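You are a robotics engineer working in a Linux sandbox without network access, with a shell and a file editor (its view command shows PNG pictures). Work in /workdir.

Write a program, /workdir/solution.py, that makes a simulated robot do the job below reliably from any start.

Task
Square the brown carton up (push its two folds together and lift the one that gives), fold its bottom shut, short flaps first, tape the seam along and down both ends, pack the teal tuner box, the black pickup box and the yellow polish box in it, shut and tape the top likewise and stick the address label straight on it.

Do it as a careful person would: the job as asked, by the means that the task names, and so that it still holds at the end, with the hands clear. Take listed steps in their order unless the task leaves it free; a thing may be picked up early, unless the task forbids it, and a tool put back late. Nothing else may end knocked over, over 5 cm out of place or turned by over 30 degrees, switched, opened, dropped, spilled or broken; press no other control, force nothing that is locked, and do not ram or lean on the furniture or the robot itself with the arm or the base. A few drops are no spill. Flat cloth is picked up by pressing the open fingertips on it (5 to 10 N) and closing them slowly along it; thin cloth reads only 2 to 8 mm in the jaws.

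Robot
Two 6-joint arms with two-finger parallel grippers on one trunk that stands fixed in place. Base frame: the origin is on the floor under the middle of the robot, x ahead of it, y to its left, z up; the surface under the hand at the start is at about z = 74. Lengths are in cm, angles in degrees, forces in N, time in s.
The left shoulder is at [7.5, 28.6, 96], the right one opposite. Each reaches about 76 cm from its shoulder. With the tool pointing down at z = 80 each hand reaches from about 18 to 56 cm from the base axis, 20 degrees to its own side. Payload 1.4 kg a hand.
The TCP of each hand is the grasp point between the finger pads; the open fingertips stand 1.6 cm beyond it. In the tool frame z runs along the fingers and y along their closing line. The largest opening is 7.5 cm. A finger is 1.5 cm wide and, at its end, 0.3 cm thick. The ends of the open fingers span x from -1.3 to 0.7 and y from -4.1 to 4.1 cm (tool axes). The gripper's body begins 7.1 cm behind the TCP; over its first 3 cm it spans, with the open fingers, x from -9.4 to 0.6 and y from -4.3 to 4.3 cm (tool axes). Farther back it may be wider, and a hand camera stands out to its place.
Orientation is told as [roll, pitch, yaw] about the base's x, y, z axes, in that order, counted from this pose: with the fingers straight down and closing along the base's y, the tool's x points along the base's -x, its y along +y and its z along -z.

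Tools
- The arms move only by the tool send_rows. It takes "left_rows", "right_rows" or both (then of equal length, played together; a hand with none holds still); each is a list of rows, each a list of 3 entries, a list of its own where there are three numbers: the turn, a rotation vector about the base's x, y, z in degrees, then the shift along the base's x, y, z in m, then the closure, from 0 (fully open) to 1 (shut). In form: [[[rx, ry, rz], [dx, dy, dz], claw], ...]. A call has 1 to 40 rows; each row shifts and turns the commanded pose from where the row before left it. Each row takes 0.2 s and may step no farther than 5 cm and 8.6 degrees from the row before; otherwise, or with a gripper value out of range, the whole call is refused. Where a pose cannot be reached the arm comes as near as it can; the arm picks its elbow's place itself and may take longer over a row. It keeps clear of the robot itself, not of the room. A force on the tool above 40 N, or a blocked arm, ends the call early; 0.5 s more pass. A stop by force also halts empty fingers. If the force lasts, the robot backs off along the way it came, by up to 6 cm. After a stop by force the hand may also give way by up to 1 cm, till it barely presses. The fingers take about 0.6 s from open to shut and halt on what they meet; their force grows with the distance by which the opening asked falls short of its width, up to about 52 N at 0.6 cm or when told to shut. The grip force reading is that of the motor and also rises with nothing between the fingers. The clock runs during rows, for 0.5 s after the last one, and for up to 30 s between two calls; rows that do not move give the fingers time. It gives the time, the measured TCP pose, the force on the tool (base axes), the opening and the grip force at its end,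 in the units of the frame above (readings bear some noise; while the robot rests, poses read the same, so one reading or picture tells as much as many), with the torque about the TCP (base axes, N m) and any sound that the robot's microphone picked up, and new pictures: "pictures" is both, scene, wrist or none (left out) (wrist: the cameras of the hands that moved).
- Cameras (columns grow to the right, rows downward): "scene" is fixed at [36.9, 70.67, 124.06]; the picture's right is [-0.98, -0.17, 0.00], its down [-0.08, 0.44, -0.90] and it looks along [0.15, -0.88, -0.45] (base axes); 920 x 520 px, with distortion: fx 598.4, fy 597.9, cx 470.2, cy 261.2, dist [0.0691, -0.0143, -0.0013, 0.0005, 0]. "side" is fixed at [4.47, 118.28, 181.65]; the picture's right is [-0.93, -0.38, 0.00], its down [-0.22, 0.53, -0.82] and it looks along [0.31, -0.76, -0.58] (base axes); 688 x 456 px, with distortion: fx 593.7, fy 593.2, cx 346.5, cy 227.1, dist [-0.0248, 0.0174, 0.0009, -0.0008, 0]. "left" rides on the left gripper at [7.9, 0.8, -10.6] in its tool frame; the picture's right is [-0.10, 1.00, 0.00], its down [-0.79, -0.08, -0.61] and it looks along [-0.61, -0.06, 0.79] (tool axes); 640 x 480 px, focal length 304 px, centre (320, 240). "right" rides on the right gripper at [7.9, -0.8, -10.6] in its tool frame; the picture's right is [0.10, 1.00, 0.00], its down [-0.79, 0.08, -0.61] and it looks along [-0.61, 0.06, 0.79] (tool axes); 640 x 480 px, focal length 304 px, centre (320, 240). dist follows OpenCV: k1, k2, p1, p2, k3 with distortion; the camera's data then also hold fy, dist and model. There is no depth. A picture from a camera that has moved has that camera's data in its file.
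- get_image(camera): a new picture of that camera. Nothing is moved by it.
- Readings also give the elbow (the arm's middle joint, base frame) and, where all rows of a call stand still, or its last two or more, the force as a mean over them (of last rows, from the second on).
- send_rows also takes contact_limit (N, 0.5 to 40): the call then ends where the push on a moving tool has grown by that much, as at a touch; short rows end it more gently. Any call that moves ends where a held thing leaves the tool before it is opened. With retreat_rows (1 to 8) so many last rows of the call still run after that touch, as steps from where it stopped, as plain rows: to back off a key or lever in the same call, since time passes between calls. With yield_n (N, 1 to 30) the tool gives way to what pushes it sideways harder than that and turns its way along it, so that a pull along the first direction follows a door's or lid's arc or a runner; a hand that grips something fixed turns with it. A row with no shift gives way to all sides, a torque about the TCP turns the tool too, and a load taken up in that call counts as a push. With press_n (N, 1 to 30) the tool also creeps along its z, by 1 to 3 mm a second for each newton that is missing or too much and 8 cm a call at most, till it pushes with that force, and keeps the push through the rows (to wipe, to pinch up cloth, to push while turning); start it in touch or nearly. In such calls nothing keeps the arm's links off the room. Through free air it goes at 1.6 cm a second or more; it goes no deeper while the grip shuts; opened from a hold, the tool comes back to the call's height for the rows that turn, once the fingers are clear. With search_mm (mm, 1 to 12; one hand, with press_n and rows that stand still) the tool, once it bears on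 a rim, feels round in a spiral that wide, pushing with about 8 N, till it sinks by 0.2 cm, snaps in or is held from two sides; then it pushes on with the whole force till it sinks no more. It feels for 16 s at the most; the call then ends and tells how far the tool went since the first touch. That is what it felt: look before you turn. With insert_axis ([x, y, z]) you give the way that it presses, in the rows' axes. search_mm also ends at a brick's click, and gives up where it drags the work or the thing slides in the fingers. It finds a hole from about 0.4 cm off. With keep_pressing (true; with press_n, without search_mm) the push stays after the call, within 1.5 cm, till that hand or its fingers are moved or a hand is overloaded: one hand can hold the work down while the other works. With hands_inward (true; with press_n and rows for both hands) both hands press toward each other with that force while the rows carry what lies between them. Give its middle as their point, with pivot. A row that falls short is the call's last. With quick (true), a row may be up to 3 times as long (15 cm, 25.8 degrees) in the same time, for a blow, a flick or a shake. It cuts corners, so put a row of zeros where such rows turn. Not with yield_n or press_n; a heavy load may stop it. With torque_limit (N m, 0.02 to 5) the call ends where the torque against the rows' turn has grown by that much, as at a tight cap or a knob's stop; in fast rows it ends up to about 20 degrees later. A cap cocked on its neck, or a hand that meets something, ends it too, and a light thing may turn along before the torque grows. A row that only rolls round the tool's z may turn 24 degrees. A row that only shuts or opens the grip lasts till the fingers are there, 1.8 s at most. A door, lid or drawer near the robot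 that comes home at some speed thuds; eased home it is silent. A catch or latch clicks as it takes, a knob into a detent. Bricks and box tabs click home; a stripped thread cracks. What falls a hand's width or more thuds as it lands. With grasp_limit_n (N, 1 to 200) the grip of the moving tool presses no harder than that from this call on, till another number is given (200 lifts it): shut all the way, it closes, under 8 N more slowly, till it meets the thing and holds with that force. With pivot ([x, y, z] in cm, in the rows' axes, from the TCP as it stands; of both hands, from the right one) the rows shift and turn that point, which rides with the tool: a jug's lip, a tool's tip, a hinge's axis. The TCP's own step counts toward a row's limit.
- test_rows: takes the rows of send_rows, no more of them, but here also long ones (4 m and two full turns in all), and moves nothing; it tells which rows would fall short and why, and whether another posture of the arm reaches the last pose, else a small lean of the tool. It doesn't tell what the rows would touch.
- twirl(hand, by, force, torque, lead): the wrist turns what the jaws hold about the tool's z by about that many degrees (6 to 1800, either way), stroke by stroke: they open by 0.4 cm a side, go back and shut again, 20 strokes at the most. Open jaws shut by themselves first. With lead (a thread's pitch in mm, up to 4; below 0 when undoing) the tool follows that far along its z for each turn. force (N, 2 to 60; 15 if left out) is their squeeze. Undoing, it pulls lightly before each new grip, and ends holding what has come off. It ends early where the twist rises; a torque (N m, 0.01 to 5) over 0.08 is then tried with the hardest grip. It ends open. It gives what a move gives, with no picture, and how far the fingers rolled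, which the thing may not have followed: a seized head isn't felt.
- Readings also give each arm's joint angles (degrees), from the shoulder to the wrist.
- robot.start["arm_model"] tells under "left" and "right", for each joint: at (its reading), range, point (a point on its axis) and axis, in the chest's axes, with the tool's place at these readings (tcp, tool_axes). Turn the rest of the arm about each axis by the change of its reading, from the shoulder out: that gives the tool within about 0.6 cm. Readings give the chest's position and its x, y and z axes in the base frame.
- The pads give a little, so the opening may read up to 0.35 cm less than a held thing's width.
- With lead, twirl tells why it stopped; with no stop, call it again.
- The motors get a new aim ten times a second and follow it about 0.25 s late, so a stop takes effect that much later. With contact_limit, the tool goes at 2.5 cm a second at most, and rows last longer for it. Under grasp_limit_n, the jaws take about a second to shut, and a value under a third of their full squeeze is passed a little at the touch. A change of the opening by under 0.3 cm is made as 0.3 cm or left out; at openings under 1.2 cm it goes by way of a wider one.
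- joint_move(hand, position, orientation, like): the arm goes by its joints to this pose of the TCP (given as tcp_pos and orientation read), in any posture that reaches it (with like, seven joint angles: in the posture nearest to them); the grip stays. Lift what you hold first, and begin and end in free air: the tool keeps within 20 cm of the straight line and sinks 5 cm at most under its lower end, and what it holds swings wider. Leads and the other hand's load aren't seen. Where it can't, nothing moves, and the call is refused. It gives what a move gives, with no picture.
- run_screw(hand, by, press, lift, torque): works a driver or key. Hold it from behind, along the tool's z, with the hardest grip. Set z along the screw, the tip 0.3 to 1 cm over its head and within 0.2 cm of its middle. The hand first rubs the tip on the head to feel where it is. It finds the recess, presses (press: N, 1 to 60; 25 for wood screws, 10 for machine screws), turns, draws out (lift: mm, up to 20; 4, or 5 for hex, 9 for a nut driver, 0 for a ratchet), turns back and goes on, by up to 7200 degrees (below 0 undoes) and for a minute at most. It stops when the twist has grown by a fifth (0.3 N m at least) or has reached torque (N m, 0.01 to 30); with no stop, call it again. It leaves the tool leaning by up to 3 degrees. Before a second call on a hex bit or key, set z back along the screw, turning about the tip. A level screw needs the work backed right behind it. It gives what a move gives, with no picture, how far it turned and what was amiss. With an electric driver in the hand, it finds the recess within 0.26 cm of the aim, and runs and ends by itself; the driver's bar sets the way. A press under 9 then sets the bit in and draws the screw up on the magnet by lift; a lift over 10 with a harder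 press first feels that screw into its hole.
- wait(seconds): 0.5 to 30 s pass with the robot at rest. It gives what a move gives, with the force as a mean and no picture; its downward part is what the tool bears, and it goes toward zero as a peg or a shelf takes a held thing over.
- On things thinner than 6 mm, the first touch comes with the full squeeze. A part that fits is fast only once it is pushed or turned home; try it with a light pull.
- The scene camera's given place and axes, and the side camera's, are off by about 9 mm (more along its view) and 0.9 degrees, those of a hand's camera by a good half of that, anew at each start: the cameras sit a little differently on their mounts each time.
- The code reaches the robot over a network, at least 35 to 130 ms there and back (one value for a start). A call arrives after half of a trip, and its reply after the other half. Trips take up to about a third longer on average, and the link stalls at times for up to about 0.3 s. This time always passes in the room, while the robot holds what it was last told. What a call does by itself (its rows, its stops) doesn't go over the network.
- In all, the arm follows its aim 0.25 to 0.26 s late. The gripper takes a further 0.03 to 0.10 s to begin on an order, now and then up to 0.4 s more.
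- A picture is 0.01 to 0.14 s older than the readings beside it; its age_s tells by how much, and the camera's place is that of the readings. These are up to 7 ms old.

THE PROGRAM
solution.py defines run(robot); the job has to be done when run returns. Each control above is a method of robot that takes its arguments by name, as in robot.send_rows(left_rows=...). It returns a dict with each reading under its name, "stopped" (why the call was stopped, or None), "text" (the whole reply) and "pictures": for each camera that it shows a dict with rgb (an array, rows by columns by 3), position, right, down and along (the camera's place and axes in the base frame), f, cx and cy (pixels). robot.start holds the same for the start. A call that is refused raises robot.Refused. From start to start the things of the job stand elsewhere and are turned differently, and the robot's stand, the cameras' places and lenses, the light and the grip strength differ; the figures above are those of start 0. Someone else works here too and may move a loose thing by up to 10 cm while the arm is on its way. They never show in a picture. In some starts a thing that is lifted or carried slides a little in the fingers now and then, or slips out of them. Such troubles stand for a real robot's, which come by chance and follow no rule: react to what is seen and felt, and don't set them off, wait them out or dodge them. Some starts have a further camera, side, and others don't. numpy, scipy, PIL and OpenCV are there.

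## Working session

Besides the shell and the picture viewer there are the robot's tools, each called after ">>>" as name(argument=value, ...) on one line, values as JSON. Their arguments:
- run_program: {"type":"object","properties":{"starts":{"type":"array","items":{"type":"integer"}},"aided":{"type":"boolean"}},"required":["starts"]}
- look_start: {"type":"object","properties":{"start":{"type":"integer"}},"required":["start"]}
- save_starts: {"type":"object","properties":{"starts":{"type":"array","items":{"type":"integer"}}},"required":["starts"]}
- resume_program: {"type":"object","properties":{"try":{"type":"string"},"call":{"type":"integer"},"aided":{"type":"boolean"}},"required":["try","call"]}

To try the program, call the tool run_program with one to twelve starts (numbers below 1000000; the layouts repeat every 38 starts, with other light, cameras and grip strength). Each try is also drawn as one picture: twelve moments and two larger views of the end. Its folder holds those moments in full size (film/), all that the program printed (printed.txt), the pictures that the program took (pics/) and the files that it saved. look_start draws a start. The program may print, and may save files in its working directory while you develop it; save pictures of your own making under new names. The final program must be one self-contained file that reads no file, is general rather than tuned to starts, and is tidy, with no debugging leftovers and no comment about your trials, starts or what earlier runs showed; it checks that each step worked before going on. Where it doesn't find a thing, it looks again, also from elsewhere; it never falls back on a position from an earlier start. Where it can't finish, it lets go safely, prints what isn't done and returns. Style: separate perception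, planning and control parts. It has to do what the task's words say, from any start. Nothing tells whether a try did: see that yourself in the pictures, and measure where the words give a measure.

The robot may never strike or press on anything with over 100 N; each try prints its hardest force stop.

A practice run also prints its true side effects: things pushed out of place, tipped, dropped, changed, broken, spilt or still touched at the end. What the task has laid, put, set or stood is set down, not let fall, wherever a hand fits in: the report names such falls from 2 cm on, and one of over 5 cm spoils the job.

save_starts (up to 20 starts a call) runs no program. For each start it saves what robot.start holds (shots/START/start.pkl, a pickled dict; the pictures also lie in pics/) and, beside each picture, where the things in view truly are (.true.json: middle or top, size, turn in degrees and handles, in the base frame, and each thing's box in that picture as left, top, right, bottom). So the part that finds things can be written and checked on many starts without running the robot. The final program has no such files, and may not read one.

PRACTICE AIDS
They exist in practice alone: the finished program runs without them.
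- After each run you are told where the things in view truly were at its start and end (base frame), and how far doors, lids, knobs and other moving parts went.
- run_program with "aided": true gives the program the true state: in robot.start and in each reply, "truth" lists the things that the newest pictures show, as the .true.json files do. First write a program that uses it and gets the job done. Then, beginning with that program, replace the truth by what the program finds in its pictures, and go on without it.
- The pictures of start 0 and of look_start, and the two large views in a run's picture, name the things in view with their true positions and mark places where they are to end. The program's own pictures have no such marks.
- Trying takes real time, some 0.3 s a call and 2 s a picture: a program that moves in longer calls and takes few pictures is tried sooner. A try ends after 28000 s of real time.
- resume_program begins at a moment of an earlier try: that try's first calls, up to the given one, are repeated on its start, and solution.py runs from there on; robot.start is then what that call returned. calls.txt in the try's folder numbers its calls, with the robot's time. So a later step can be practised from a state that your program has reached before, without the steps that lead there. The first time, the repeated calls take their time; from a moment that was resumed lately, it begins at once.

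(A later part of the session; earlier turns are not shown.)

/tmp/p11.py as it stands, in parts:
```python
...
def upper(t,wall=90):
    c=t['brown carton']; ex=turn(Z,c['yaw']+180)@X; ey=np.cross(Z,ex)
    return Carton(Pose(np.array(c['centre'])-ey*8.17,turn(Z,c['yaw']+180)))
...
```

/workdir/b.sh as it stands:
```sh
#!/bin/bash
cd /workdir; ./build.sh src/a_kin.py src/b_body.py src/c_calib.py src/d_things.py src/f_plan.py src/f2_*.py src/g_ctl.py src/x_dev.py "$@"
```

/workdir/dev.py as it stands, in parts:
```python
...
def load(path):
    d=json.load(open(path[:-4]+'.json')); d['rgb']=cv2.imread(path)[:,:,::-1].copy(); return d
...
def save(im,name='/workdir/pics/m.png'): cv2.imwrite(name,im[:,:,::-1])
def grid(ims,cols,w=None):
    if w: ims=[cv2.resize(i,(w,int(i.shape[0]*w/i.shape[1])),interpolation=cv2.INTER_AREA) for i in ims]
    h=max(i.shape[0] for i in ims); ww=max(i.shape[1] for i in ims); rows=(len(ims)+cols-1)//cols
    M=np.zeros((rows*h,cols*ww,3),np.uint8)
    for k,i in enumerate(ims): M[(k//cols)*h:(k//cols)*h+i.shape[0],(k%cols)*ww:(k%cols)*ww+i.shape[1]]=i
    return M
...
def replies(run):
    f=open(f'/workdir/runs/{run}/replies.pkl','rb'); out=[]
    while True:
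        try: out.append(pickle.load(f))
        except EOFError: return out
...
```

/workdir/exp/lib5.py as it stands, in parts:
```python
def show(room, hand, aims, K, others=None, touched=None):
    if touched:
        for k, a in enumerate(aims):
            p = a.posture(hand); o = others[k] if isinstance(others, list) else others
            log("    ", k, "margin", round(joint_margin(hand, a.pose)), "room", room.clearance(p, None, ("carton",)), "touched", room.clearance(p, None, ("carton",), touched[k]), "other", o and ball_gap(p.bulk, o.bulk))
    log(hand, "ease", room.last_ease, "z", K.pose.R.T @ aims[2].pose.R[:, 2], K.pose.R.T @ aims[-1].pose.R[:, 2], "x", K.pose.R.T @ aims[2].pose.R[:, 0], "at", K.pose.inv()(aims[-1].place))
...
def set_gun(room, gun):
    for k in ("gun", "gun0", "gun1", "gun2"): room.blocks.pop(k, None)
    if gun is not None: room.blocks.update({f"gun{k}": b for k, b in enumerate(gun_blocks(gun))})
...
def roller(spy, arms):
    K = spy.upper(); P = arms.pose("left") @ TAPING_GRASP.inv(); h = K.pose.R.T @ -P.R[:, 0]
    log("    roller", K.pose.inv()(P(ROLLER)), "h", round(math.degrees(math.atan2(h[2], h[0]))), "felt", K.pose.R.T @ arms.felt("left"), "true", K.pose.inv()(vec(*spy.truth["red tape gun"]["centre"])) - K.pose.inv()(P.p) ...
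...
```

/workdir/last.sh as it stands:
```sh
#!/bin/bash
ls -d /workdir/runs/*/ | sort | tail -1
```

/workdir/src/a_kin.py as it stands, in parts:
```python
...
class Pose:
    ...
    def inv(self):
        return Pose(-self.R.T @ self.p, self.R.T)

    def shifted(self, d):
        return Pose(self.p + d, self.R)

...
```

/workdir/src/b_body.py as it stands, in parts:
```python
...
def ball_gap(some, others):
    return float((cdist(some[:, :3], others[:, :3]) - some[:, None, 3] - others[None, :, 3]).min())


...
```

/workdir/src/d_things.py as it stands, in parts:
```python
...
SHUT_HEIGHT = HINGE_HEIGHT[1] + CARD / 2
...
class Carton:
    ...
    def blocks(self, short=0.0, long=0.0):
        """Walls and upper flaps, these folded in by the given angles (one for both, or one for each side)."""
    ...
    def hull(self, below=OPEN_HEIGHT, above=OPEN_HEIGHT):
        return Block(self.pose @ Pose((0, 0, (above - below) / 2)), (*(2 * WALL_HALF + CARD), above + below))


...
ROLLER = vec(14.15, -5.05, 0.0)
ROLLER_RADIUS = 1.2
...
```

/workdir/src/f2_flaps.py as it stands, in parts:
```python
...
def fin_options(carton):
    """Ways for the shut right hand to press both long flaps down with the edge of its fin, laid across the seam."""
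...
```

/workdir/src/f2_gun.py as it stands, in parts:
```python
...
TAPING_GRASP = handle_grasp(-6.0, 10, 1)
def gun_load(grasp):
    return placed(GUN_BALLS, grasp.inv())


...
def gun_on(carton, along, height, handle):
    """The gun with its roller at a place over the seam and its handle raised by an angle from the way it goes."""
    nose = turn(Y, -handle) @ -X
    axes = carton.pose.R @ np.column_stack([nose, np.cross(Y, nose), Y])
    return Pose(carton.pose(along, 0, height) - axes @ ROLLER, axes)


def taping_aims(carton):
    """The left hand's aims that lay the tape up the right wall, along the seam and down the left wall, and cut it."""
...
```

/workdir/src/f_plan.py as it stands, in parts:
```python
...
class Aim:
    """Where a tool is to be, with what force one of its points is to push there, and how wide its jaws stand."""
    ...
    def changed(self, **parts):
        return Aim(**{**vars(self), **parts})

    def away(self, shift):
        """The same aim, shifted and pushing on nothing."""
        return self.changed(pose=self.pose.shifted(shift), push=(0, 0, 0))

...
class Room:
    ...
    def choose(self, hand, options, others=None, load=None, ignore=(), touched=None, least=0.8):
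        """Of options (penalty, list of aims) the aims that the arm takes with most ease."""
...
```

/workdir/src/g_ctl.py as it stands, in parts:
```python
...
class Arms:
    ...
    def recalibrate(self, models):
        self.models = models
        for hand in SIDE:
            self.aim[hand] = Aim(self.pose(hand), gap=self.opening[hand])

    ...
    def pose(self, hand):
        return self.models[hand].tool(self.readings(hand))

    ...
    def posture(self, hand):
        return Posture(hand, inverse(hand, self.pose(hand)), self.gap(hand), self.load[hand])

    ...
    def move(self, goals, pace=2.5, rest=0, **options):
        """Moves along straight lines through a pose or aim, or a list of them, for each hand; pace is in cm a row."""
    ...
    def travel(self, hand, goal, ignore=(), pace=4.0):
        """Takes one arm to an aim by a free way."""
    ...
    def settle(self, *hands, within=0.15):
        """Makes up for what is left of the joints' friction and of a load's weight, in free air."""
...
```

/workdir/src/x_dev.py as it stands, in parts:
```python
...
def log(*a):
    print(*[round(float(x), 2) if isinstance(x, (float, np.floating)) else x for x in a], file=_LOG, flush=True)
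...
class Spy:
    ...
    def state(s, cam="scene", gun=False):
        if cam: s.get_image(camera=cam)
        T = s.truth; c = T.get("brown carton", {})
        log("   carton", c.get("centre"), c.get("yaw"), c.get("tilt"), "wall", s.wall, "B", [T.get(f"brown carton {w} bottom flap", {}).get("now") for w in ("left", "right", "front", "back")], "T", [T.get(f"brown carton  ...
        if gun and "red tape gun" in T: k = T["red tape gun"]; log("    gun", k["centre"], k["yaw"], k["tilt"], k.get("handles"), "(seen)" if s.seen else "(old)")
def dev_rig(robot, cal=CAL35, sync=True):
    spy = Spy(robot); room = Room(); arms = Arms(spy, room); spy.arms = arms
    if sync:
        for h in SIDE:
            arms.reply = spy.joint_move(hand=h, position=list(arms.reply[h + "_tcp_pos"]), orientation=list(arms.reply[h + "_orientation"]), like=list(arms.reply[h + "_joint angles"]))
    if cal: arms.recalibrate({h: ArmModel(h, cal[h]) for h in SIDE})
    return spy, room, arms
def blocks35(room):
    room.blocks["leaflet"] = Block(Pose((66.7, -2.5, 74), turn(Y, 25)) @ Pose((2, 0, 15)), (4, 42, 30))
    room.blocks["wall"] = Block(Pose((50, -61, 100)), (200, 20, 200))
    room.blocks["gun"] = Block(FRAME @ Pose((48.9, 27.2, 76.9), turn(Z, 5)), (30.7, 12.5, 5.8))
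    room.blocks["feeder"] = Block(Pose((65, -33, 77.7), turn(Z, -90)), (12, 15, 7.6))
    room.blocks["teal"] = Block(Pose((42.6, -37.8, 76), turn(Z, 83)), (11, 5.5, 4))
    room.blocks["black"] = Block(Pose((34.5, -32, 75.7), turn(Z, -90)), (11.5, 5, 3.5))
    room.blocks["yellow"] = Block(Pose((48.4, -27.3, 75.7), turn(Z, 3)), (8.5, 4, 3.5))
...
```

View /tmp/m.png

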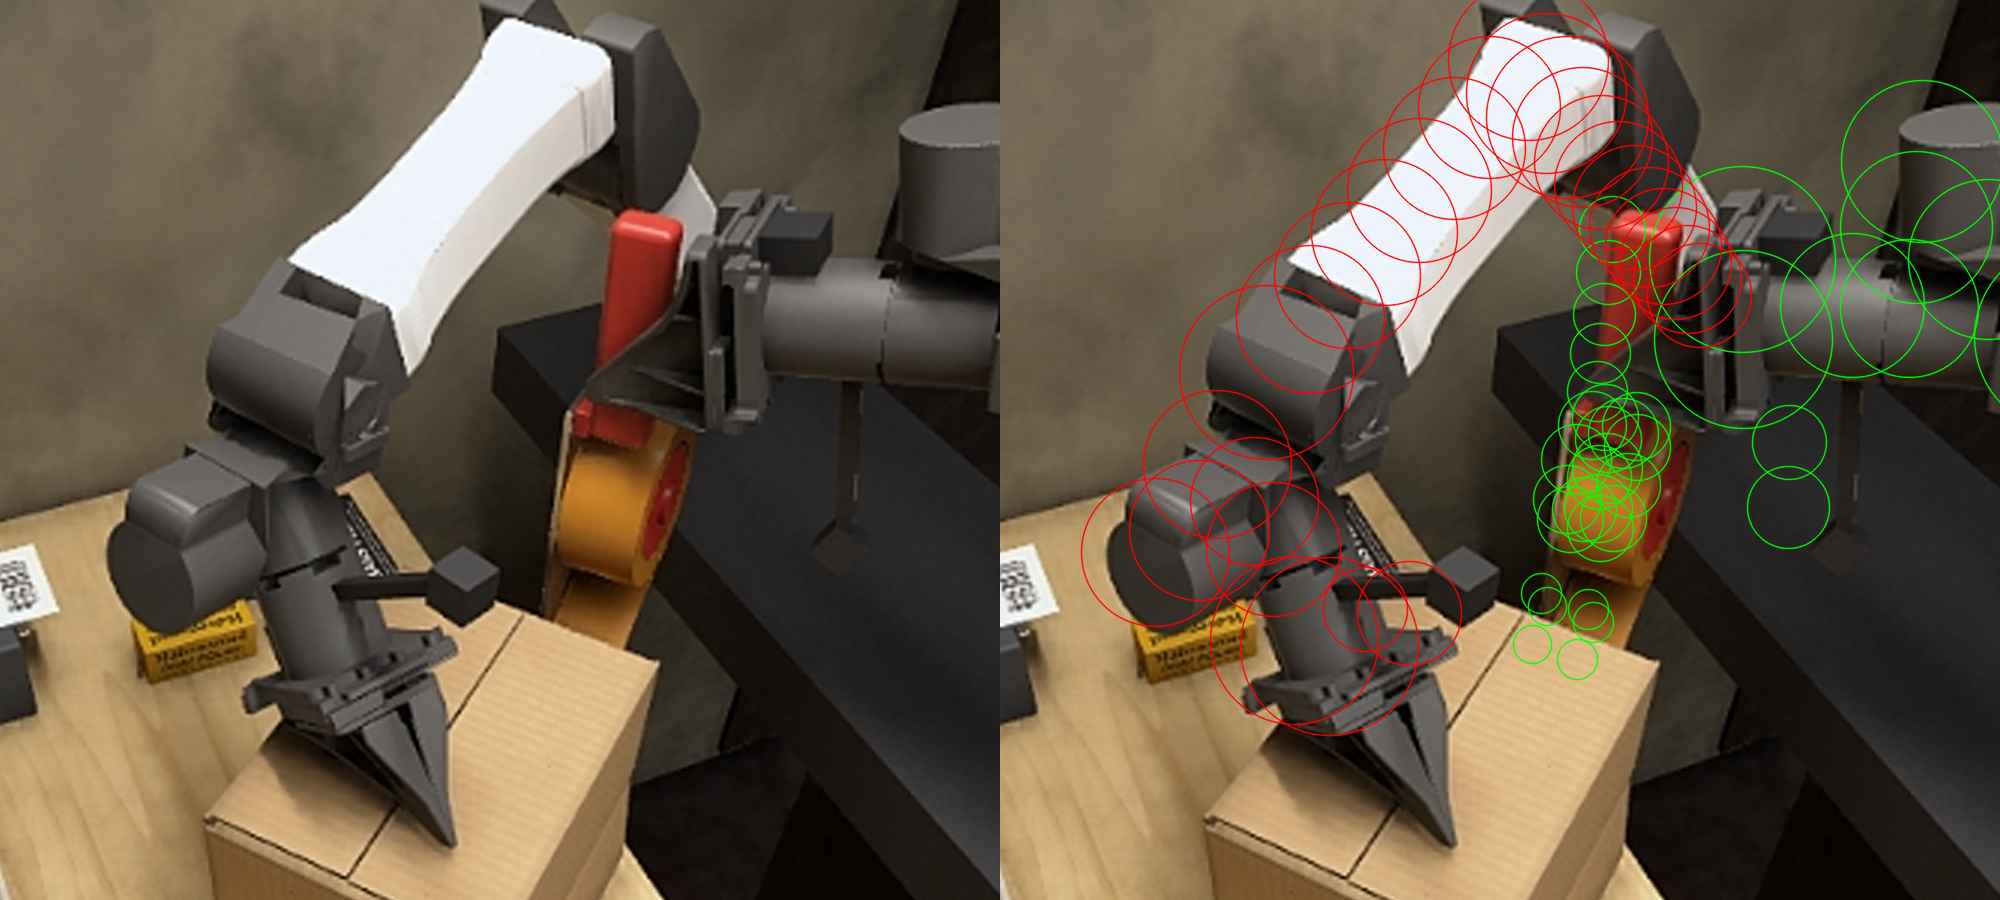

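```bash
cd /workdir && cat > exp/e31.py <<'E'
def run(robot):
    spy, room, arms = dev_rig(robot); blocks35(room); set_gun(room, None)
    arms.opening["left"] = 0; arms.recalibrate(arms.models)
    arms.load["left"] = gun_load(TAPING_GRASP); arms.weight["left"] = (3.0, TAPING_GRASP.inv()(0.5, -1, 0))
    spy.state(); K = spy.upper(); room.blocks["carton"] = K.hull(above=5.5)
    T = taping_aims(K); Lp = [t.posture("left", arms.load["left"]) for t in T]
    H = room.choose("right", fin_options(K), Lp[7], ignore=("carton",)); show(room, "right", H, K)
    side = H[-1].changed(pose=H[-1].pose.shifted(-K.pose.R[:, 1] * 6.5), push=-Z * 12)
    arms.move({"right": H[-2:]}, pace=0.8); spy.state(); K = spy.upper()
    ey = K.pose.R[:, 1]
    def probe(x, z, y): return Aim(gun_on(K, x, z, 88).shifted(ey * y) @ TAPING_GRASP, gap=0)
    arms.travel("left", probe(-5, 9, 5), pace=3)
    for x, z in ((-5, 9), (-11, 9)):
        arms.move({"left": probe(x, z, 5)})
        for d in np.arange(3.5, -3.1, -0.8):
            arms.move({"left": probe(x, z, d)}, pace=0.5); log("probe", x, d, "gap", ball_gap(arms.posture("left").bulk, arms.posture("right").bulk))
            if "leant" in arms.reply["text"] or ball_gap(arms.posture("left").bulk, arms.posture("right").bulk) < 0.5: break
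        spy.state(gun=True); roller(spy, arms); arms.move({"left": probe(x, z, 5)})
    T = [t.changed(pose=t.pose.shifted(ey * 3.5)) for t in taping_aims(K)]
    arms.move({"left": [probe(-16, 9, 5), T[0].away(ey), T[0]]}); arms.settle("left"); spy.state(); roller(spy, arms)
    for k, t in enumerate(T[1:], 1):
        arms.move({"left": t}, pace=0.7); log("station", k); spy.state("scene" if k in (2, 4, 6, 7, 10, 14, 16) else None); roller(spy, arms)
        if k == 7:
            spy.state("side"); arms.move({"right": [H[-1].away(Z * 0.6), side.away(Z * 0.6), side]}, pace=1.2); spy.state(); spy.state("right")
    arms.move({"left": T[-1].away(K.pose.R[:, 0] * 4)}, pace=0.7); spy.state(); spy.state("side"); roller(spy, arms)
E
./b.sh exp/lib5.py exp/e31.py && GAP=2.18 python3 mock.py runs/054_start35
```

```text
mock ok; robot time 70 cpu 0
```

>>> resume_program(try="runs/054_start35", call=151, aided=true)

```text
start 35: the program ran to its end; ended at 282 s after 62 calls; force stops 0; side effects: post carton front bottom is still touched; post gun is still touched; post carton back bottom is still touched; picture: runs/058_start35/film.png
truly, at the start (base frame, cm): brown carton middle [46.5, 5.5, 74.2], turned -90.0 degrees; teal tuner box middle [42.6, -37.8, 76.0], turned 83.0 degrees; brown carton inside top [42.0, 5.5, 82.3], turned -90.0 degrees; black pickup box middle [34.5, -32.0, 75.7], turned -90.0 degrees; yellow polish box middle [48.4, -27.3, 75.7], turned 3.0 degrees; address label middle [63.5, -33.0, 81.5], turned -90.0 degrees; brown carton front bottom flap middle [37.4, 5.5, 74.2], turned to 0.0 degrees (shut 90.0, open 0.0); brown carton left bottom flap middle [37.8, 8.5, 74.8], turned to 0.0 degrees (shut 90.0, open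 0.0); brown carton back bottom flap middle [37.4, -10.5, 75.1], turned to 0.0 degrees (shut 90.0, open 0.0); brown carton left wall middle [46.5, 8.5, 74.8], turned to 2.0 degrees (shut 90.0, open 0.0); brown carton back wall middle [46.5, -10.5, 75.1], turned to 178.0 degrees (shut 90.0, open 0.0); brown carton back top flap middle [55.6, -10.5, 75.1], turned to 0.0 degrees (shut 90.0, open 0.0); brown carton left top flap middle [55.2, 8.5, 74.8], turned to 0.0 degrees (shut 90.0, open 0.0); brown carton front top flap middle [55.6, 5.5, 74.2], turned to 0.0 degrees (shut 90.0, open 0.0); red tape gun middle [48.9, 27.2, 76.9], turned 5.0 degrees; label feeder middle [66.1, -33.0, 77.7], turned -90.0 degrees
truly, at the end (base frame, cm): brown carton middle [41.5, 3.7, 87.1], turned -156.0 degrees; teal tuner box middle [42.6, -37.8, 76.0], turned 83.0 degrees; brown carton inside top [44.9, -3.8, 91.5], turned -156.0 degrees; black pickup box middle [34.5, -32.0, 75.7], turned -90.0 degrees; yellow polish box middle [48.5, -28.6, 75.7], turned -1.0 degrees; address label middle [63.5, -33.0, 81.5], turned -90.0 degrees; brown carton left bottom flap middle [51.5, -0.9, 91.7], turned to 89.6 degrees (shut 90.0, open 0.0); brown carton front bottom flap middle [43.2, -0.1, 92.3], turned to 88.3 degrees (shut 90.0, open 0.0); red tape gun middle [55.2, 14.0, 101.7], turned -140.0 degrees; brown carton back bottom flap middle [46.8, -7.5, 92.4], turned to 84.8 degrees (shut 90.0, open 0.0); brown carton left wall middle [55.2, 0.8, 87.0], turned to 90.9 degrees (shut 90.0, open 0.0); brown carton right bottom flap middle [38.5, -6.6, 91.7], turned to 89.6 degrees (shut 90.0, open 0.0); brown carton back wall middle [48.4, -11.1, 86.9], turned to 89.1 degrees (shut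 90.0, open 0.0); brown carton left top flap middle [55.1, 0.9, 78.3], turned to 1.1 degrees (shut 90.0, open 0.0); brown carton front top flap middle [41.4, 4.0, 78.0], turned to -3.1 degrees (shut 90.0, open 0.0); brown carton right wall middle [34.7, -8.2, 87.0], turned to 90.9 degrees (shut 90.0, open 0.0)
truly, parts that move: brown carton front bottom flap turns from 90 (shut) to 0 (open) degrees: 0 at the start, 0 to 90.3 on the way, 88.3 at the end; brown carton left bottom flap turns from 90 (shut) to 0 (open) degrees: 0 at the start, 0 to 90 on the way, 89.6 at the end; brown carton back bottom flap turns from 90 (shut) to 0 (open) degrees: 0 at the start, 0 to 90.3 on the way, 84.8 at the end; brown carton left wall turns from 90 (shut) to 0 (open) degrees: 2 at the start, 2 to 90.9 on the way, 90.9 at the end; brown carton back wall turns from 90 (shut) to 0 (open) degrees: 178 at the start, 89.1 to 178 on the way, 89.1 at the end; brown carton back top flap turns from 90 (shut) to 0 (open) degrees: 0 at the start, 0 to 0 on the way, 0 at the end; brown carton left top flap turns from 90 (shut) to 0 (open) degrees: 0 at the start, 0 to 1.1 on the way, 1.1 at the end; brown carton front top flap turns from 90 (shut) to 0 (open) degrees: 0 at the start, -4.3 to 1.4 on the way, -3.1 at the end
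```

```bash
cd /workdir && cat > lt.sh <<'E'
#!/bin/bash
grep -v "^#.* l tip.*gap 2.18 $\|^[0-9]* {" $(/workdir/last.sh)log.txt | sed 's/ T \[.*//; s/  */ /g; s/\[ /[/g; s/ wall / w/' | awk '{if ($1=="carton") {if ($0==p) next; p=$0} print}' | cut -c1-${1:-150}
E
chmod +x lt.sh; ./lt.sh; P=$(./last.sh)pics; S=($(ls $P/*scene.png)); python3 - <<E
exec(open('/workdir/dev.py').read())
S=sorted(glob.glob('$P/*scene.png'))[-8:]; D=sorted(glob.glob('$P/*side.png'))
ims=[load(s)['rgb'][130:400,300:700] for s in S[1:6]+S[-1:]]+[load(s)['rgb'][130:400,150:550] for s in D]+[load(glob.glob('$P/*right.png')[0])['rgb']]
save(grid(ims,3,640),'/tmp/m.png')
E
```

```text
 carton [36.7, 5.8, 87.1] -143.1 90 w90.0 B [89.1, 89.1, 79.2, 78.9]
right ease 1.43 z [0.29 0.62 -0.73] [0.29 0.62 -0.73] x [0.31 0.66 0.68] at [7. 2.6 5.27]
#4 t215 r tip [45.27 5.18 91.59] [-1. 37. -80.] F [-2. 0. 27.] gap 0.0 
 carton [37.2, 5.5, 87.1] -143.1 90 w89.8 B [90.0, 90.0, 90.3, 89.7]
probe -5 3.5 gap 5.25
probe -5 2.7 gap 4.69
probe -5 1.9 gap 4.3
probe -5 1.1 gap 3.89
probe -5 0.3 gap 3.28
probe -5 -0.5 gap 2.45
probe -5 -1.3 gap 1.75
probe -5 -2.1 gap 1.01
probe -5 -2.9 gap 0.31
 carton [37.4, 5.3, 87.1] -143.1 90 w89.7 B [90.0, 90.0, 90.3, 89.9]
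 gun [35.7, -8.4, 109.6] 154.9 88 [[37.6, -7.6, 118.9]] (seen)
 roller [-4.89 -1.24 8.23] h 88 felt [0.09 -9.77 -0.14] true [-0.04 0.08 -0.02]
probe -11 3.5 gap 5.13
probe -11 2.7 gap 4.32
probe -11 1.9 gap 3.61
probe -11 1.1 gap 2.79
probe -11 0.3 gap 1.9
probe -11 -0.5 gap 1.15
probe -11 -1.3 gap 0.33
 carton [37.4, 5.3, 87.1] -143.1 90 w89.7 B [90.0, 90.0, 90.3, 90.1]
 gun [30.0, -10.8, 109.7] 159.9 88 [[31.8, -9.9, 119.0]] (seen)
 roller [-10.87 0.15 8.29] h 88 felt [0.06 -6.86 0.54] true [-0.08 0.09 0.01]
 roller [-15.5 3.76 -0.76] h 88 felt [-0.26 1.75 2.38] true [0.07 -0.03 0.06]
station 1
 roller [-13.04 3.58 -0.58] h 88 felt [0.02 -0.68 -1.03] true [-0.06 0.09 -0.03]
station 2
 carton [37.4, 5.3, 87.1] -143.1 90 w89.7 B [90.0, 90.0, 90.3, 90.2]
 roller [-12.13 3.62 -0.51] h 89 felt [3.64 0.05 -0.2 ] true [-0.35 0.05 0.04]
station 3
 roller [-12.12 3.1 4.3 ] h 89 felt [4.12 -3.57 -3.73] true [-0.39 0.11 -0.06]
station 4
 roller [-10.07 3.18 6.63] h 92 felt [1.2 -3.98 -4.68] true [-0.09 -0.02 0. ]
station 5
 roller [-9.24 3.83 7.02] h 92 felt [-0.64 1.2 1.32] true [-0.16 -0.04 -0.03]
station 6
 roller [-7.22 4.1 6.4 ] h 91 felt [0.26 -1.44 -4.27] true [-0.18 -0.08 0.04]
station 7
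 carton [37.4, 5.3, 87.1] -143.1 90 w89.7 B [90.0, 90.0, 90.3, 90.3]
 roller [-3.89 3.89 6.14] h 85 felt [0.35 1.23 -7.32] true [-0.24 -0.11 0.3 ]
#45 t259 r tip [49.57 0.5 92.3 ] [1. 39. -78.] F [1. 2. 22.] gap 0.0 
 carton [41.5, 3.4, 87.1] -157.1 91 w90.6 B [89.6, 89.6, 88.7, 84.4]
 carton [41.5, 3.4, 87.1] -157.1 91 w90.6 B [89.6, 89.6, 88.6, 84.4]
station 8
 carton [41.6, 3.2, 87.1] -157.1 91 w90.5 B [89.6, 89.6, 88.0, 84.7]
 roller [-0.62 7.18 6.21] h 73 felt [-0.17 3.15 -4.52] true [-0.2 -0.11 0.35]
station 9
 carton [41.6, 3.2, 87.1] -157.1 91 w90.5 B [89.6, 89.6, 87.9, 84.6]
 roller [6.02 8.25 6.12] h 56 felt [-0.18 1.01 -6.33] true [-0.14 -0.16 0.39]
station 10
 roller [10.15 9.3 6.14] h 44 felt [-0.28 0.87 -5.03] true [-0.06 -0.19 0.28]
station 11
 roller [12.87 10.13 4.68] h 43 felt [-0.9 0.3 -0.28] true [0.02 -0.19 0.16]
station 12
 roller [11.4 10.31 2.73] h 40 felt [-1.08 0.31 0.1 ] true [0.17 -0. 0.18]
station 13
 carton [41.7, 3.2, 87.1] -157.1 91 w90.5 B [89.6, 89.6, 88.0, 84.7]
 roller [10.88 10.39 1.31] h 40 felt [-2.97 -0.6 -0.29] true [0.39 0.16 0.14]
station 14
 carton [41.7, 3.0, 87.1] -157.1 91 w90.5 B [89.6, 89.6, 88.1, 84.8]
 roller [10.82 10.55 -1.29] h 40 felt [-2.41 0.14 0.36] true [0.39 0.15 0.17]
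station 15
 carton [41.7, 3.0, 87.1] -157.1 91 w90.5 B [89.6, 89.6, 88.2, 84.8]
 roller [11.61 10.42 -1.07] h 54 felt [-4.16 0.81 -1.88] true [0.4 0.07 0.07]
station 16
 carton [41.6, 2.9, 87.1] -157.1 91 w90.9 B [89.6, 89.6, 88.3, 84.8]
 roller [12.62 10.32 -0.42] h 67 felt [-5.08 1.38 -2.88] true [0.46 0.13 0.26]
 roller [15.02 11.55 -0.49] h 65 felt [-0.88 0.97 0.13] true [-0.01 -0.12 0.26]
```

View /tmp/m.png

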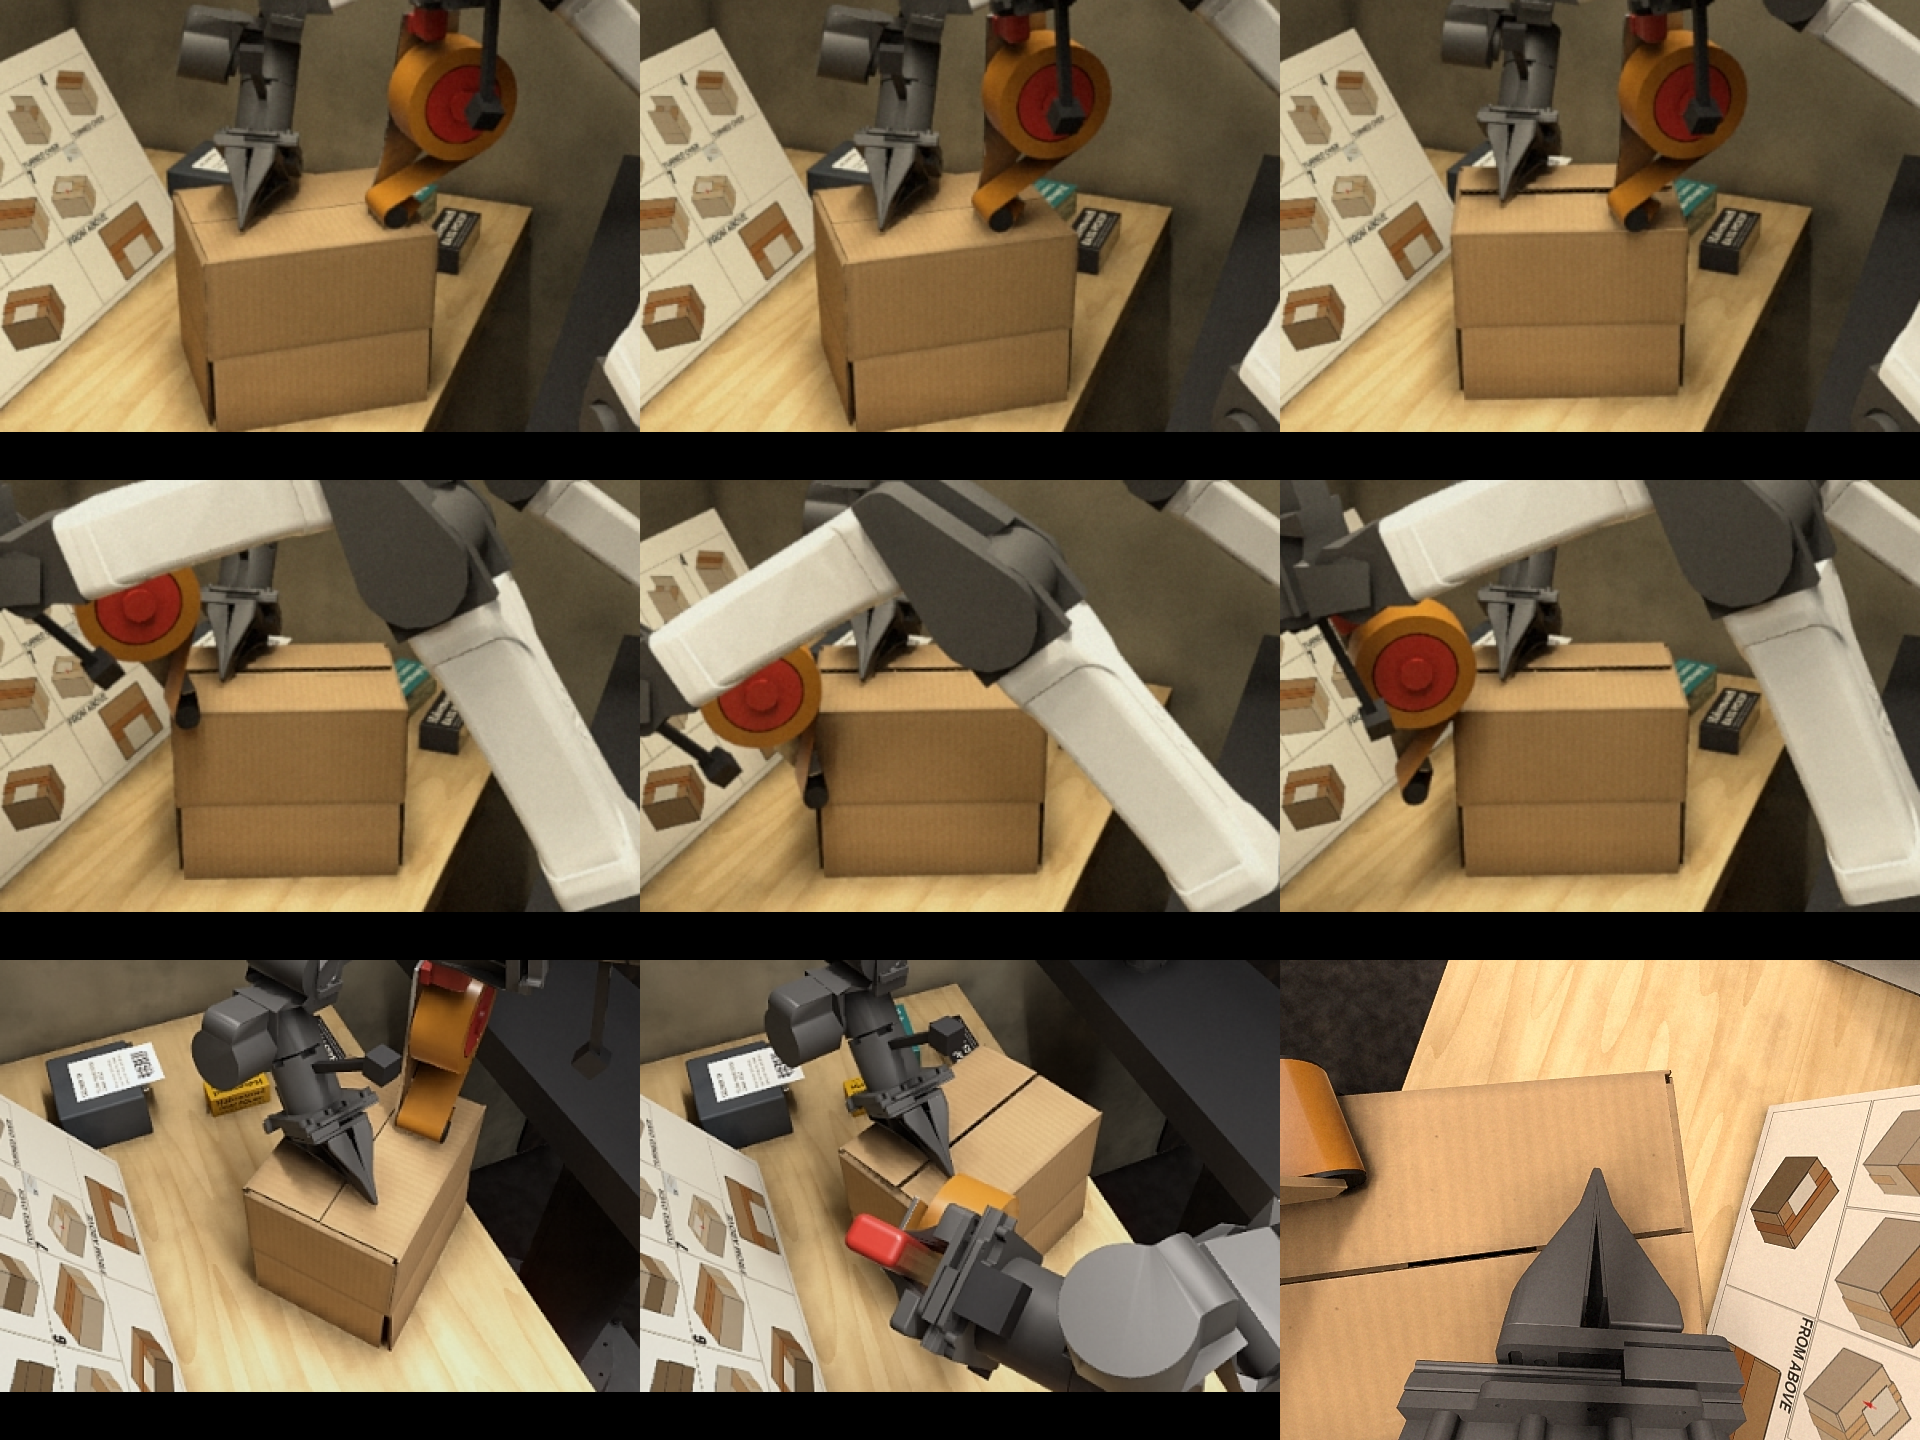

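```bash
cd /workdir && python3 - <<'E'
exec(open('/workdir/dev.py').read())
P='/workdir/runs/055_start35/pics/'
ims=[load(P+f'{n}_scene.png')['rgb'][130:330,400:660] for n in (206,210,213,218,223,228)]
save(grid([cv2.resize(i,None,fx=2.5,fy=2.5,interpolation=cv2.INTER_CUBIC) for i in ims],3),'/tmp/m.png')
for n,r,t in replies('055_start35'):
    if 'heard' in r['text']: print(n,[l for l in r['text'].split('\n') if 'heard' in l], [k for k in r], [k for k in t])
E
```

```text
21 ['heard: rip'] ['stopped', 'text', 't', 'left_tcp_pos', 'left_orientation', 'left_force', 'left_wrist_torque', 'left_finger_gap', 'left_gripper_force', 'left_joint angles', 'left_elbow', 'right_tcp_pos', 'right_orientation', 'right_force', 'right_wrist_torque', 'right_finger_gap', 'right_gripper_force', 'right_joint angles', 'right_elbow', "left joints allow a turn about the tool's z of", 'chest position', 'chest axes', 'heard', 'stops so far', 'truth'] ['red tape gun', 'brown carton', 'teal tuner box', 'brown carton inside', 'black pickup box', 'yellow polish box', 'address label', 'brown carton left bottom flap', 'brown carton front bottom flap', 'brown carton back bottom flap', 'brown carton left wall', 'brown carton right bottom flap', 'brown carton back wall', 'brown carton front top flap', 'brown carton left top flap', 'brown carton right wall']
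28 ['heard: snap'] ['stopped', 'text', 't', 'left_tcp_pos', 'left_orientation', 'left_force', 'left_wrist_torque', 'left_finger_gap', 'left_gripper_force', 'left_joint angles', 'left_elbow', 'right_tcp_pos', 'right_orientation', 'right_force', 'right_wrist_torque', 'right_finger_gap', 'right_gripper_force', 'right_joint angles', 'right_elbow', "left joints allow a turn about the tool's z of", 'chest position', 'chest axes', 'heard', 'stops so far', 'truth'] ['red tape gun', 'brown carton', 'teal tuner box', 'brown carton inside', 'black pickup box', 'yellow polish box', 'address label', 'brown carton left bottom flap', 'brown carton front bottom flap', 'brown carton back bottom flap', 'brown carton left wall', 'brown carton right bottom flap', 'brown carton back wall', 'brown carton front top flap', 'brown carton left top flap', 'brown carton right wall']
```

View /tmp/m.png

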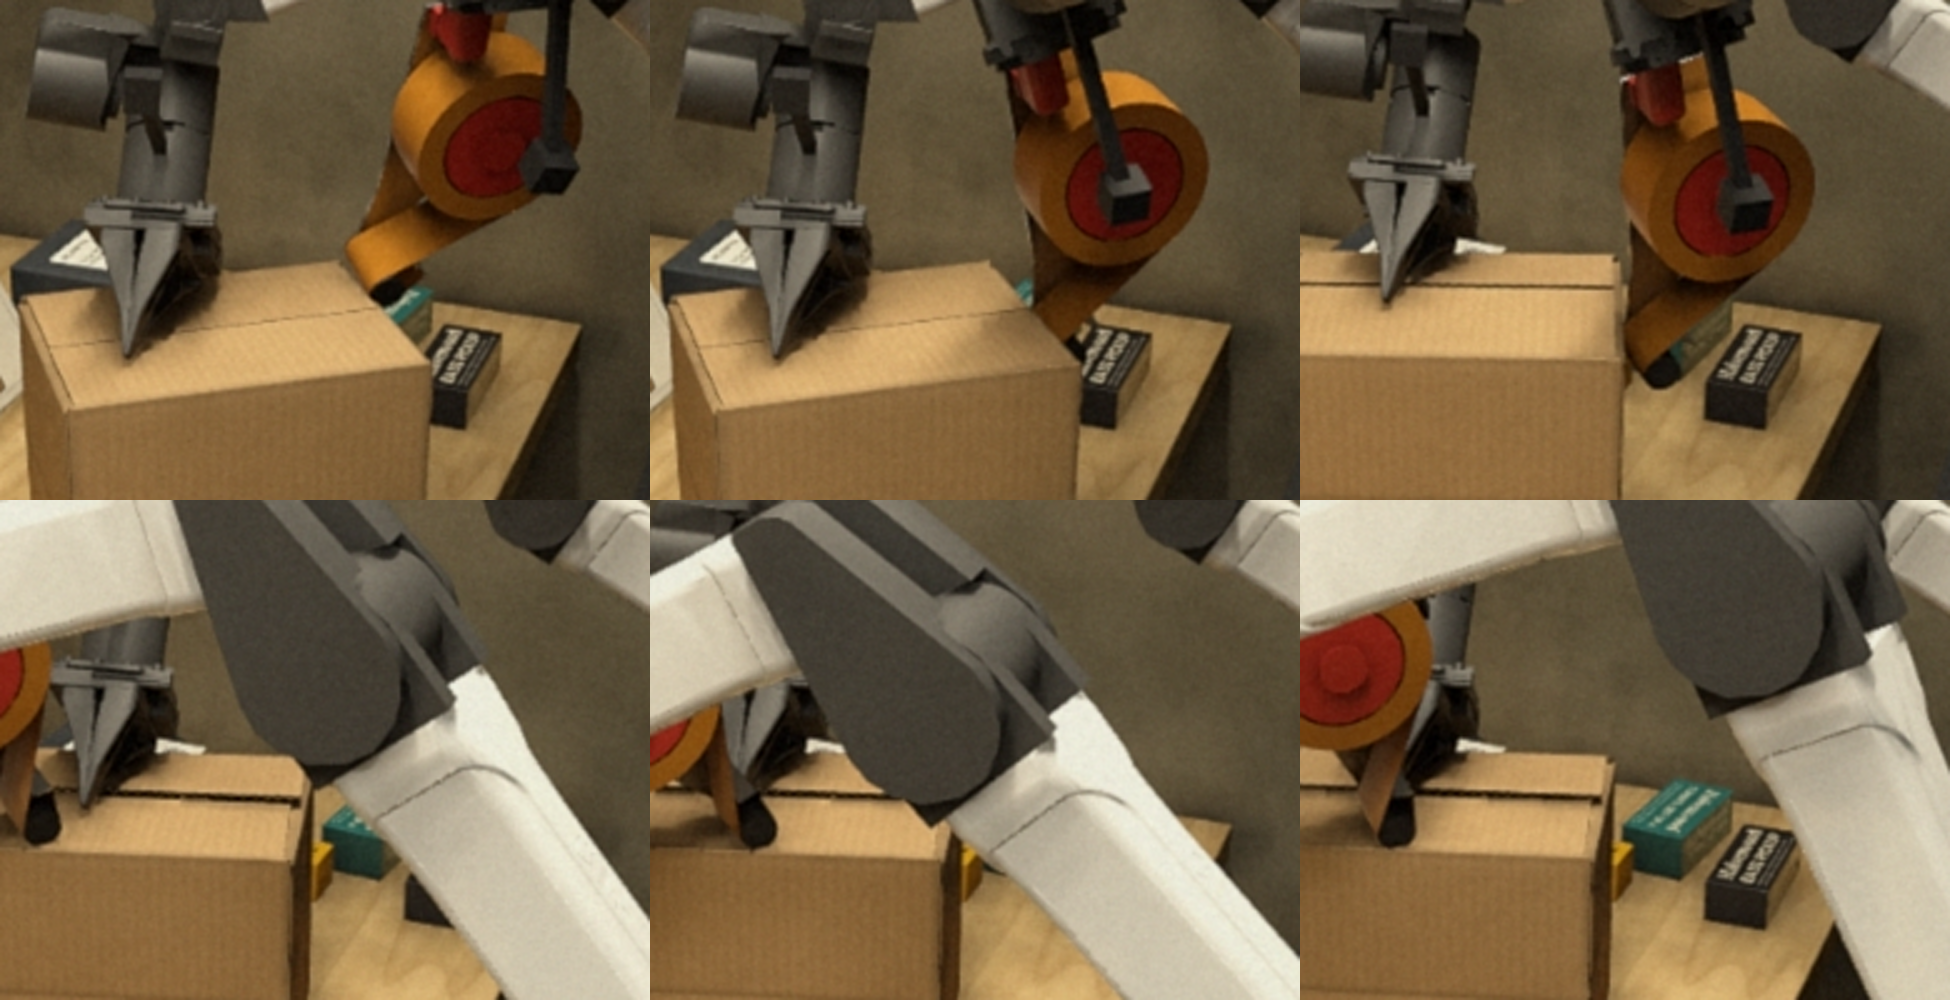

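```bash
cd /workdir && sed -i 's/^FOREARM_BULK = .*/FOREARM_BULK = np.array([(0, y, 0, 5.0) for y in (-3.8, 0, 3.8)] + [(-6, y, 2.5, 3.4) for y in (-1.5, 1.5)]\n                        + [(-6, 0, z, 3.5) for z in (6, 9, 12, 15, 18, 21)])/' src/b_body.py && cat > exp/e31.py <<'E'
def run(robot):
    spy, room, arms = dev_rig(robot); blocks35(room); set_gun(room, None)
    arms.opening["left"] = 0; arms.recalibrate(arms.models)
    arms.load["left"] = gun_load(TAPING_GRASP); arms.weight["left"] = (3.0, TAPING_GRASP.inv()(0.5, -1, 0))
    spy.state(); K = spy.upper(); room.blocks["carton"] = K.hull(above=5.5)
    T = taping_aims(K); Lp = [t.posture("left", arms.load["left"]) for t in T]
    H = room.choose("right", fin_options(K), Lp[7], ignore=("carton",), least=0); show(room, "right", H, K)
    arms.move({"right": H[-2:]}, pace=0.8); spy.state(); K = spy.upper()
    ey = K.pose.R[:, 1]; top = SHUT_HEIGHT + ROLLER_RADIUS
    def at(x, z, f, h=88): return Aim(gun_on(K, x, z, h).shifted(ey * 0.8) @ TAPING_GRASP, -Z * f, TAPING_GRASP.inv()(ROLLER), 0)
    arms.travel("left", at(-9.5, top + 3.5, 0), pace=3)
    for f, h in ((6, 88), (10, 88), (15, 88), (22, 88), (8, 110), (8, 125), (8, 60), (8, 30)):
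        log("TEST", f, h)
        arms.move({"left": [at(-9.5, top + 1.5, 0, h), at(-9.5, top, 0, h), at(-9.5, top, f, h)]}, pace=0.8, rest=4); roller(spy, arms); heard = "heard" in arms.reply
        arms.move({"left": at(-5.5, top, f, h)}, pace=0.5); spy.state(); roller(spy, arms)
        if heard or "heard" in arms.reply: break
        arms.move({"left": at(-5.5, top + 1.5, 0, h)}, pace=0.8)
        if "heard" in arms.reply: break
    spy.state(); spy.state("side")
E
./b.sh exp/lib5.py exp/e31.py && GAP=2.18 python3 mock.py runs/054_start35
```

```text
mock ok; robot time 74 cpu 1
```

>>> resume_program(try="runs/054_start35", call=151, aided=true)

```text
start 35: the program ran to its end; ended at 227 s after 11 calls; force stops 0; side effects: post carton front bottom is still touched; post gun is still touched; post carton back bottom is still touched; picture: runs/059_start35/film.png
truly, at the start (base frame, cm): brown carton middle [46.5, 5.5, 74.2], turned -90.0 degrees; teal tuner box middle [42.6, -37.8, 76.0], turned 83.0 degrees; brown carton inside top [42.0, 5.5, 82.3], turned -90.0 degrees; black pickup box middle [34.5, -32.0, 75.7], turned -90.0 degrees; yellow polish box middle [48.4, -27.3, 75.7], turned 3.0 degrees; address label middle [63.5, -33.0, 81.5], turned -90.0 degrees; brown carton front bottom flap middle [37.4, 5.5, 74.2], turned to 0.0 degrees (shut 90.0, open 0.0); brown carton left bottom flap middle [37.8, 8.5, 74.8], turned to 0.0 degrees (shut 90.0, open 0.0); brown carton back bottom flap middle [37.4, -10.5, 75.1], turned to 0.0 degrees (shut 90.0, open 0.0); brown carton left wall middle [46.5, 8.5, 74.8], turned to 2.0 degrees (shut 90.0, open 0.0); brown carton back wall middle [46.5, -10.5, 75.1], turned to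 178.0 degrees (shut 90.0, open 0.0); brown carton back top flap middle [55.6, -10.5, 75.1], turned to 0.0 degrees (shut 90.0, open 0.0); brown carton left top flap middle [55.2, 8.5, 74.8], turned to 0.0 degrees (shut 90.0, open 0.0); brown carton front top flap middle [55.6, 5.5, 74.2], turned to 0.0 degrees (shut 90.0, open 0.0); red tape gun middle [48.9, 27.2, 76.9], turned 5.0 degrees; label feeder middle [66.1, -33.0, 77.7], turned -90.0 degrees
truly, at the end (base frame, cm): brown carton middle [37.3, 6.0, 87.1], turned -142.0 degrees; teal tuner box middle [42.6, -37.8, 76.0], turned 83.0 degrees; brown carton inside top [42.3, -0.4, 91.6], turned -142.0 degrees; black pickup box middle [34.5, -32.0, 75.7], turned -90.0 degrees; yellow polish box middle [48.5, -28.6, 75.7], turned -1.0 degrees; address label middle [63.5, -33.0, 81.5], turned -90.0 degrees; brown carton left bottom flap middle [47.9, 3.9, 91.8], turned to 90.0 degrees (shut 90.0, open 0.0); brown carton front bottom flap middle [39.8, 2.8, 92.2], turned to 90.3 degrees (shut 90.0, open 0.0); red tape gun middle [33.3, -6.2, 107.8], turned -140.0 degrees; brown carton left wall middle [51.1, 6.4, 87.1], turned to 89.7 degrees (shut 90.0, open 0.0); brown carton back bottom flap middle [44.8, -3.7, 92.1], turned to 90.3 degrees (shut 90.0, open 0.0); brown carton right bottom flap middle [36.7, -4.8, 91.8], turned to 90.0 degrees (shut 90.0, open 0.0); brown carton back wall middle [47.3, -6.9, 87.1], turned to 90.3 degrees (shut 90.0, open 0.0); brown carton left top flap middle [51.0, 6.4, 78.3], turned to 1.1 degrees (shut 90.0, open 0.0); brown carton front top flap middle [37.1, 6.3, 78.0], turned to -4.6 degrees (shut 90.0, open 0.0); brown carton right wall middle [33.4, -7.3, 87.1], turned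 to 89.7 degrees (shut 90.0, open 0.0)
truly, parts that move: brown carton front bottom flap turns from 90 (shut) to 0 (open) degrees: 0 at the start, 0 to 90.3 on the way, 90.3 at the end; brown carton left bottom flap turns from 90 (shut) to 0 (open) degrees: 0 at the start, 0 to 90 on the way, 90 at the end; brown carton back bottom flap turns from 90 (shut) to 0 (open) degrees: 0 at the start, 0 to 90.3 on the way, 90.3 at the end; brown carton left wall turns from 90 (shut) to 0 (open) degrees: 2 at the start, 2 to 90 on the way, 89.7 at the end; brown carton back wall turns from 90 (shut) to 0 (open) degrees: 178 at the start, 90 to 178 on the way, 90.3 at the end; brown carton back top flap turns from 90 (shut) to 0 (open) degrees: 0 at the start, 0 to 0 on the way, 0 at the end; brown carton left top flap turns from 90 (shut) to 0 (open) degrees: 0 at the start, 0 to 1.1 on the way, 1.1 at the end; brown carton front top flap turns from 90 (shut) to 0 (open) degrees: 0 at the start, -4.6 to 1.4 on the way, -4.6 at the end
```

```bash
cd /workdir && cat $(./last.sh)log.txt | sed 's/ T \[.*//; s/  */ /g' | cut -c1-150;  P=$(./last.sh)pics; python3 - <<E
exec(open('/workdir/dev.py').read())
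S=sorted(glob.glob('$P/*scene.png'))[-1:]; D=sorted(glob.glob('$P/*side.png'))
ims=[load(s)['rgb'][150:330,400:660] for s in S]+[load(s)['rgb'][150:330,300:560] for s in D]
save(grid([cv2.resize(i,None,fx=3.5,fy=3.5,interpolation=cv2.INTER_CUBIC) for i in ims],2),'/tmp/m.png')
E
```

```text
 carton [36.7, 5.8, 87.1] -143.1 90 wall 90.0 B [89.1, 89.1, 79.2, 78.9]
right ease 1.43 z [ 0.29 0.62 -0.73] [ 0.29 0.62 -0.73] x [0.31 0.66 0.68] at [7. 2.6 5.27]
#4 t215 r tip [45.31 5.13 91.54] [ -2. 37. -80.] F [-2. -1. 27.] gap 0.0 
 carton [37.3, 5.3, 87.1] -143.1 90 wall 89.8 B [90.0, 90.0, 90.3, 89.0]
#6 t222 l tip [ 33.09 -9.53 116.7 ] [ -9. -78. -44.] F [-2. 3. -7.] gap 2.18 
TEST 6 88
#7 t225 l tip [ 33.17 -9.39 113.55] [ -9. -79. -44.] F [ 1. -1. 5.] gap 2.18 
 ['heard: rip']
 roller [-9.37 1.33 6.21] h 88 felt [-0.34 0.77 -4.43] true [-0.11 -0.05 0.2 ]
#8 t227 l tip [ 36.15 -7.3 113.5 ] [-14. -79. -40.] F [-3. 1. 0.] gap 2.18 
 ['heard: rip']
 carton [37.4, 5.2, 87.1] -143.1 90 wall 89.7 B [90.0, 90.0, 90.3, 90.3]
 roller [-6. 1.17 6.12] h 87 felt [ 0.15 2.84 -2.23] true [-0.17 -0.1 0.22]
 carton [37.4, 5.2, 87.1] -143.1 90 wall 89.7 B [90.0, 90.0, 90.3, 90.3]
 carton [37.4, 5.2, 87.1] -143.1 90 wall 89.7 B [90.0, 90.0, 90.3, 90.3]
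```

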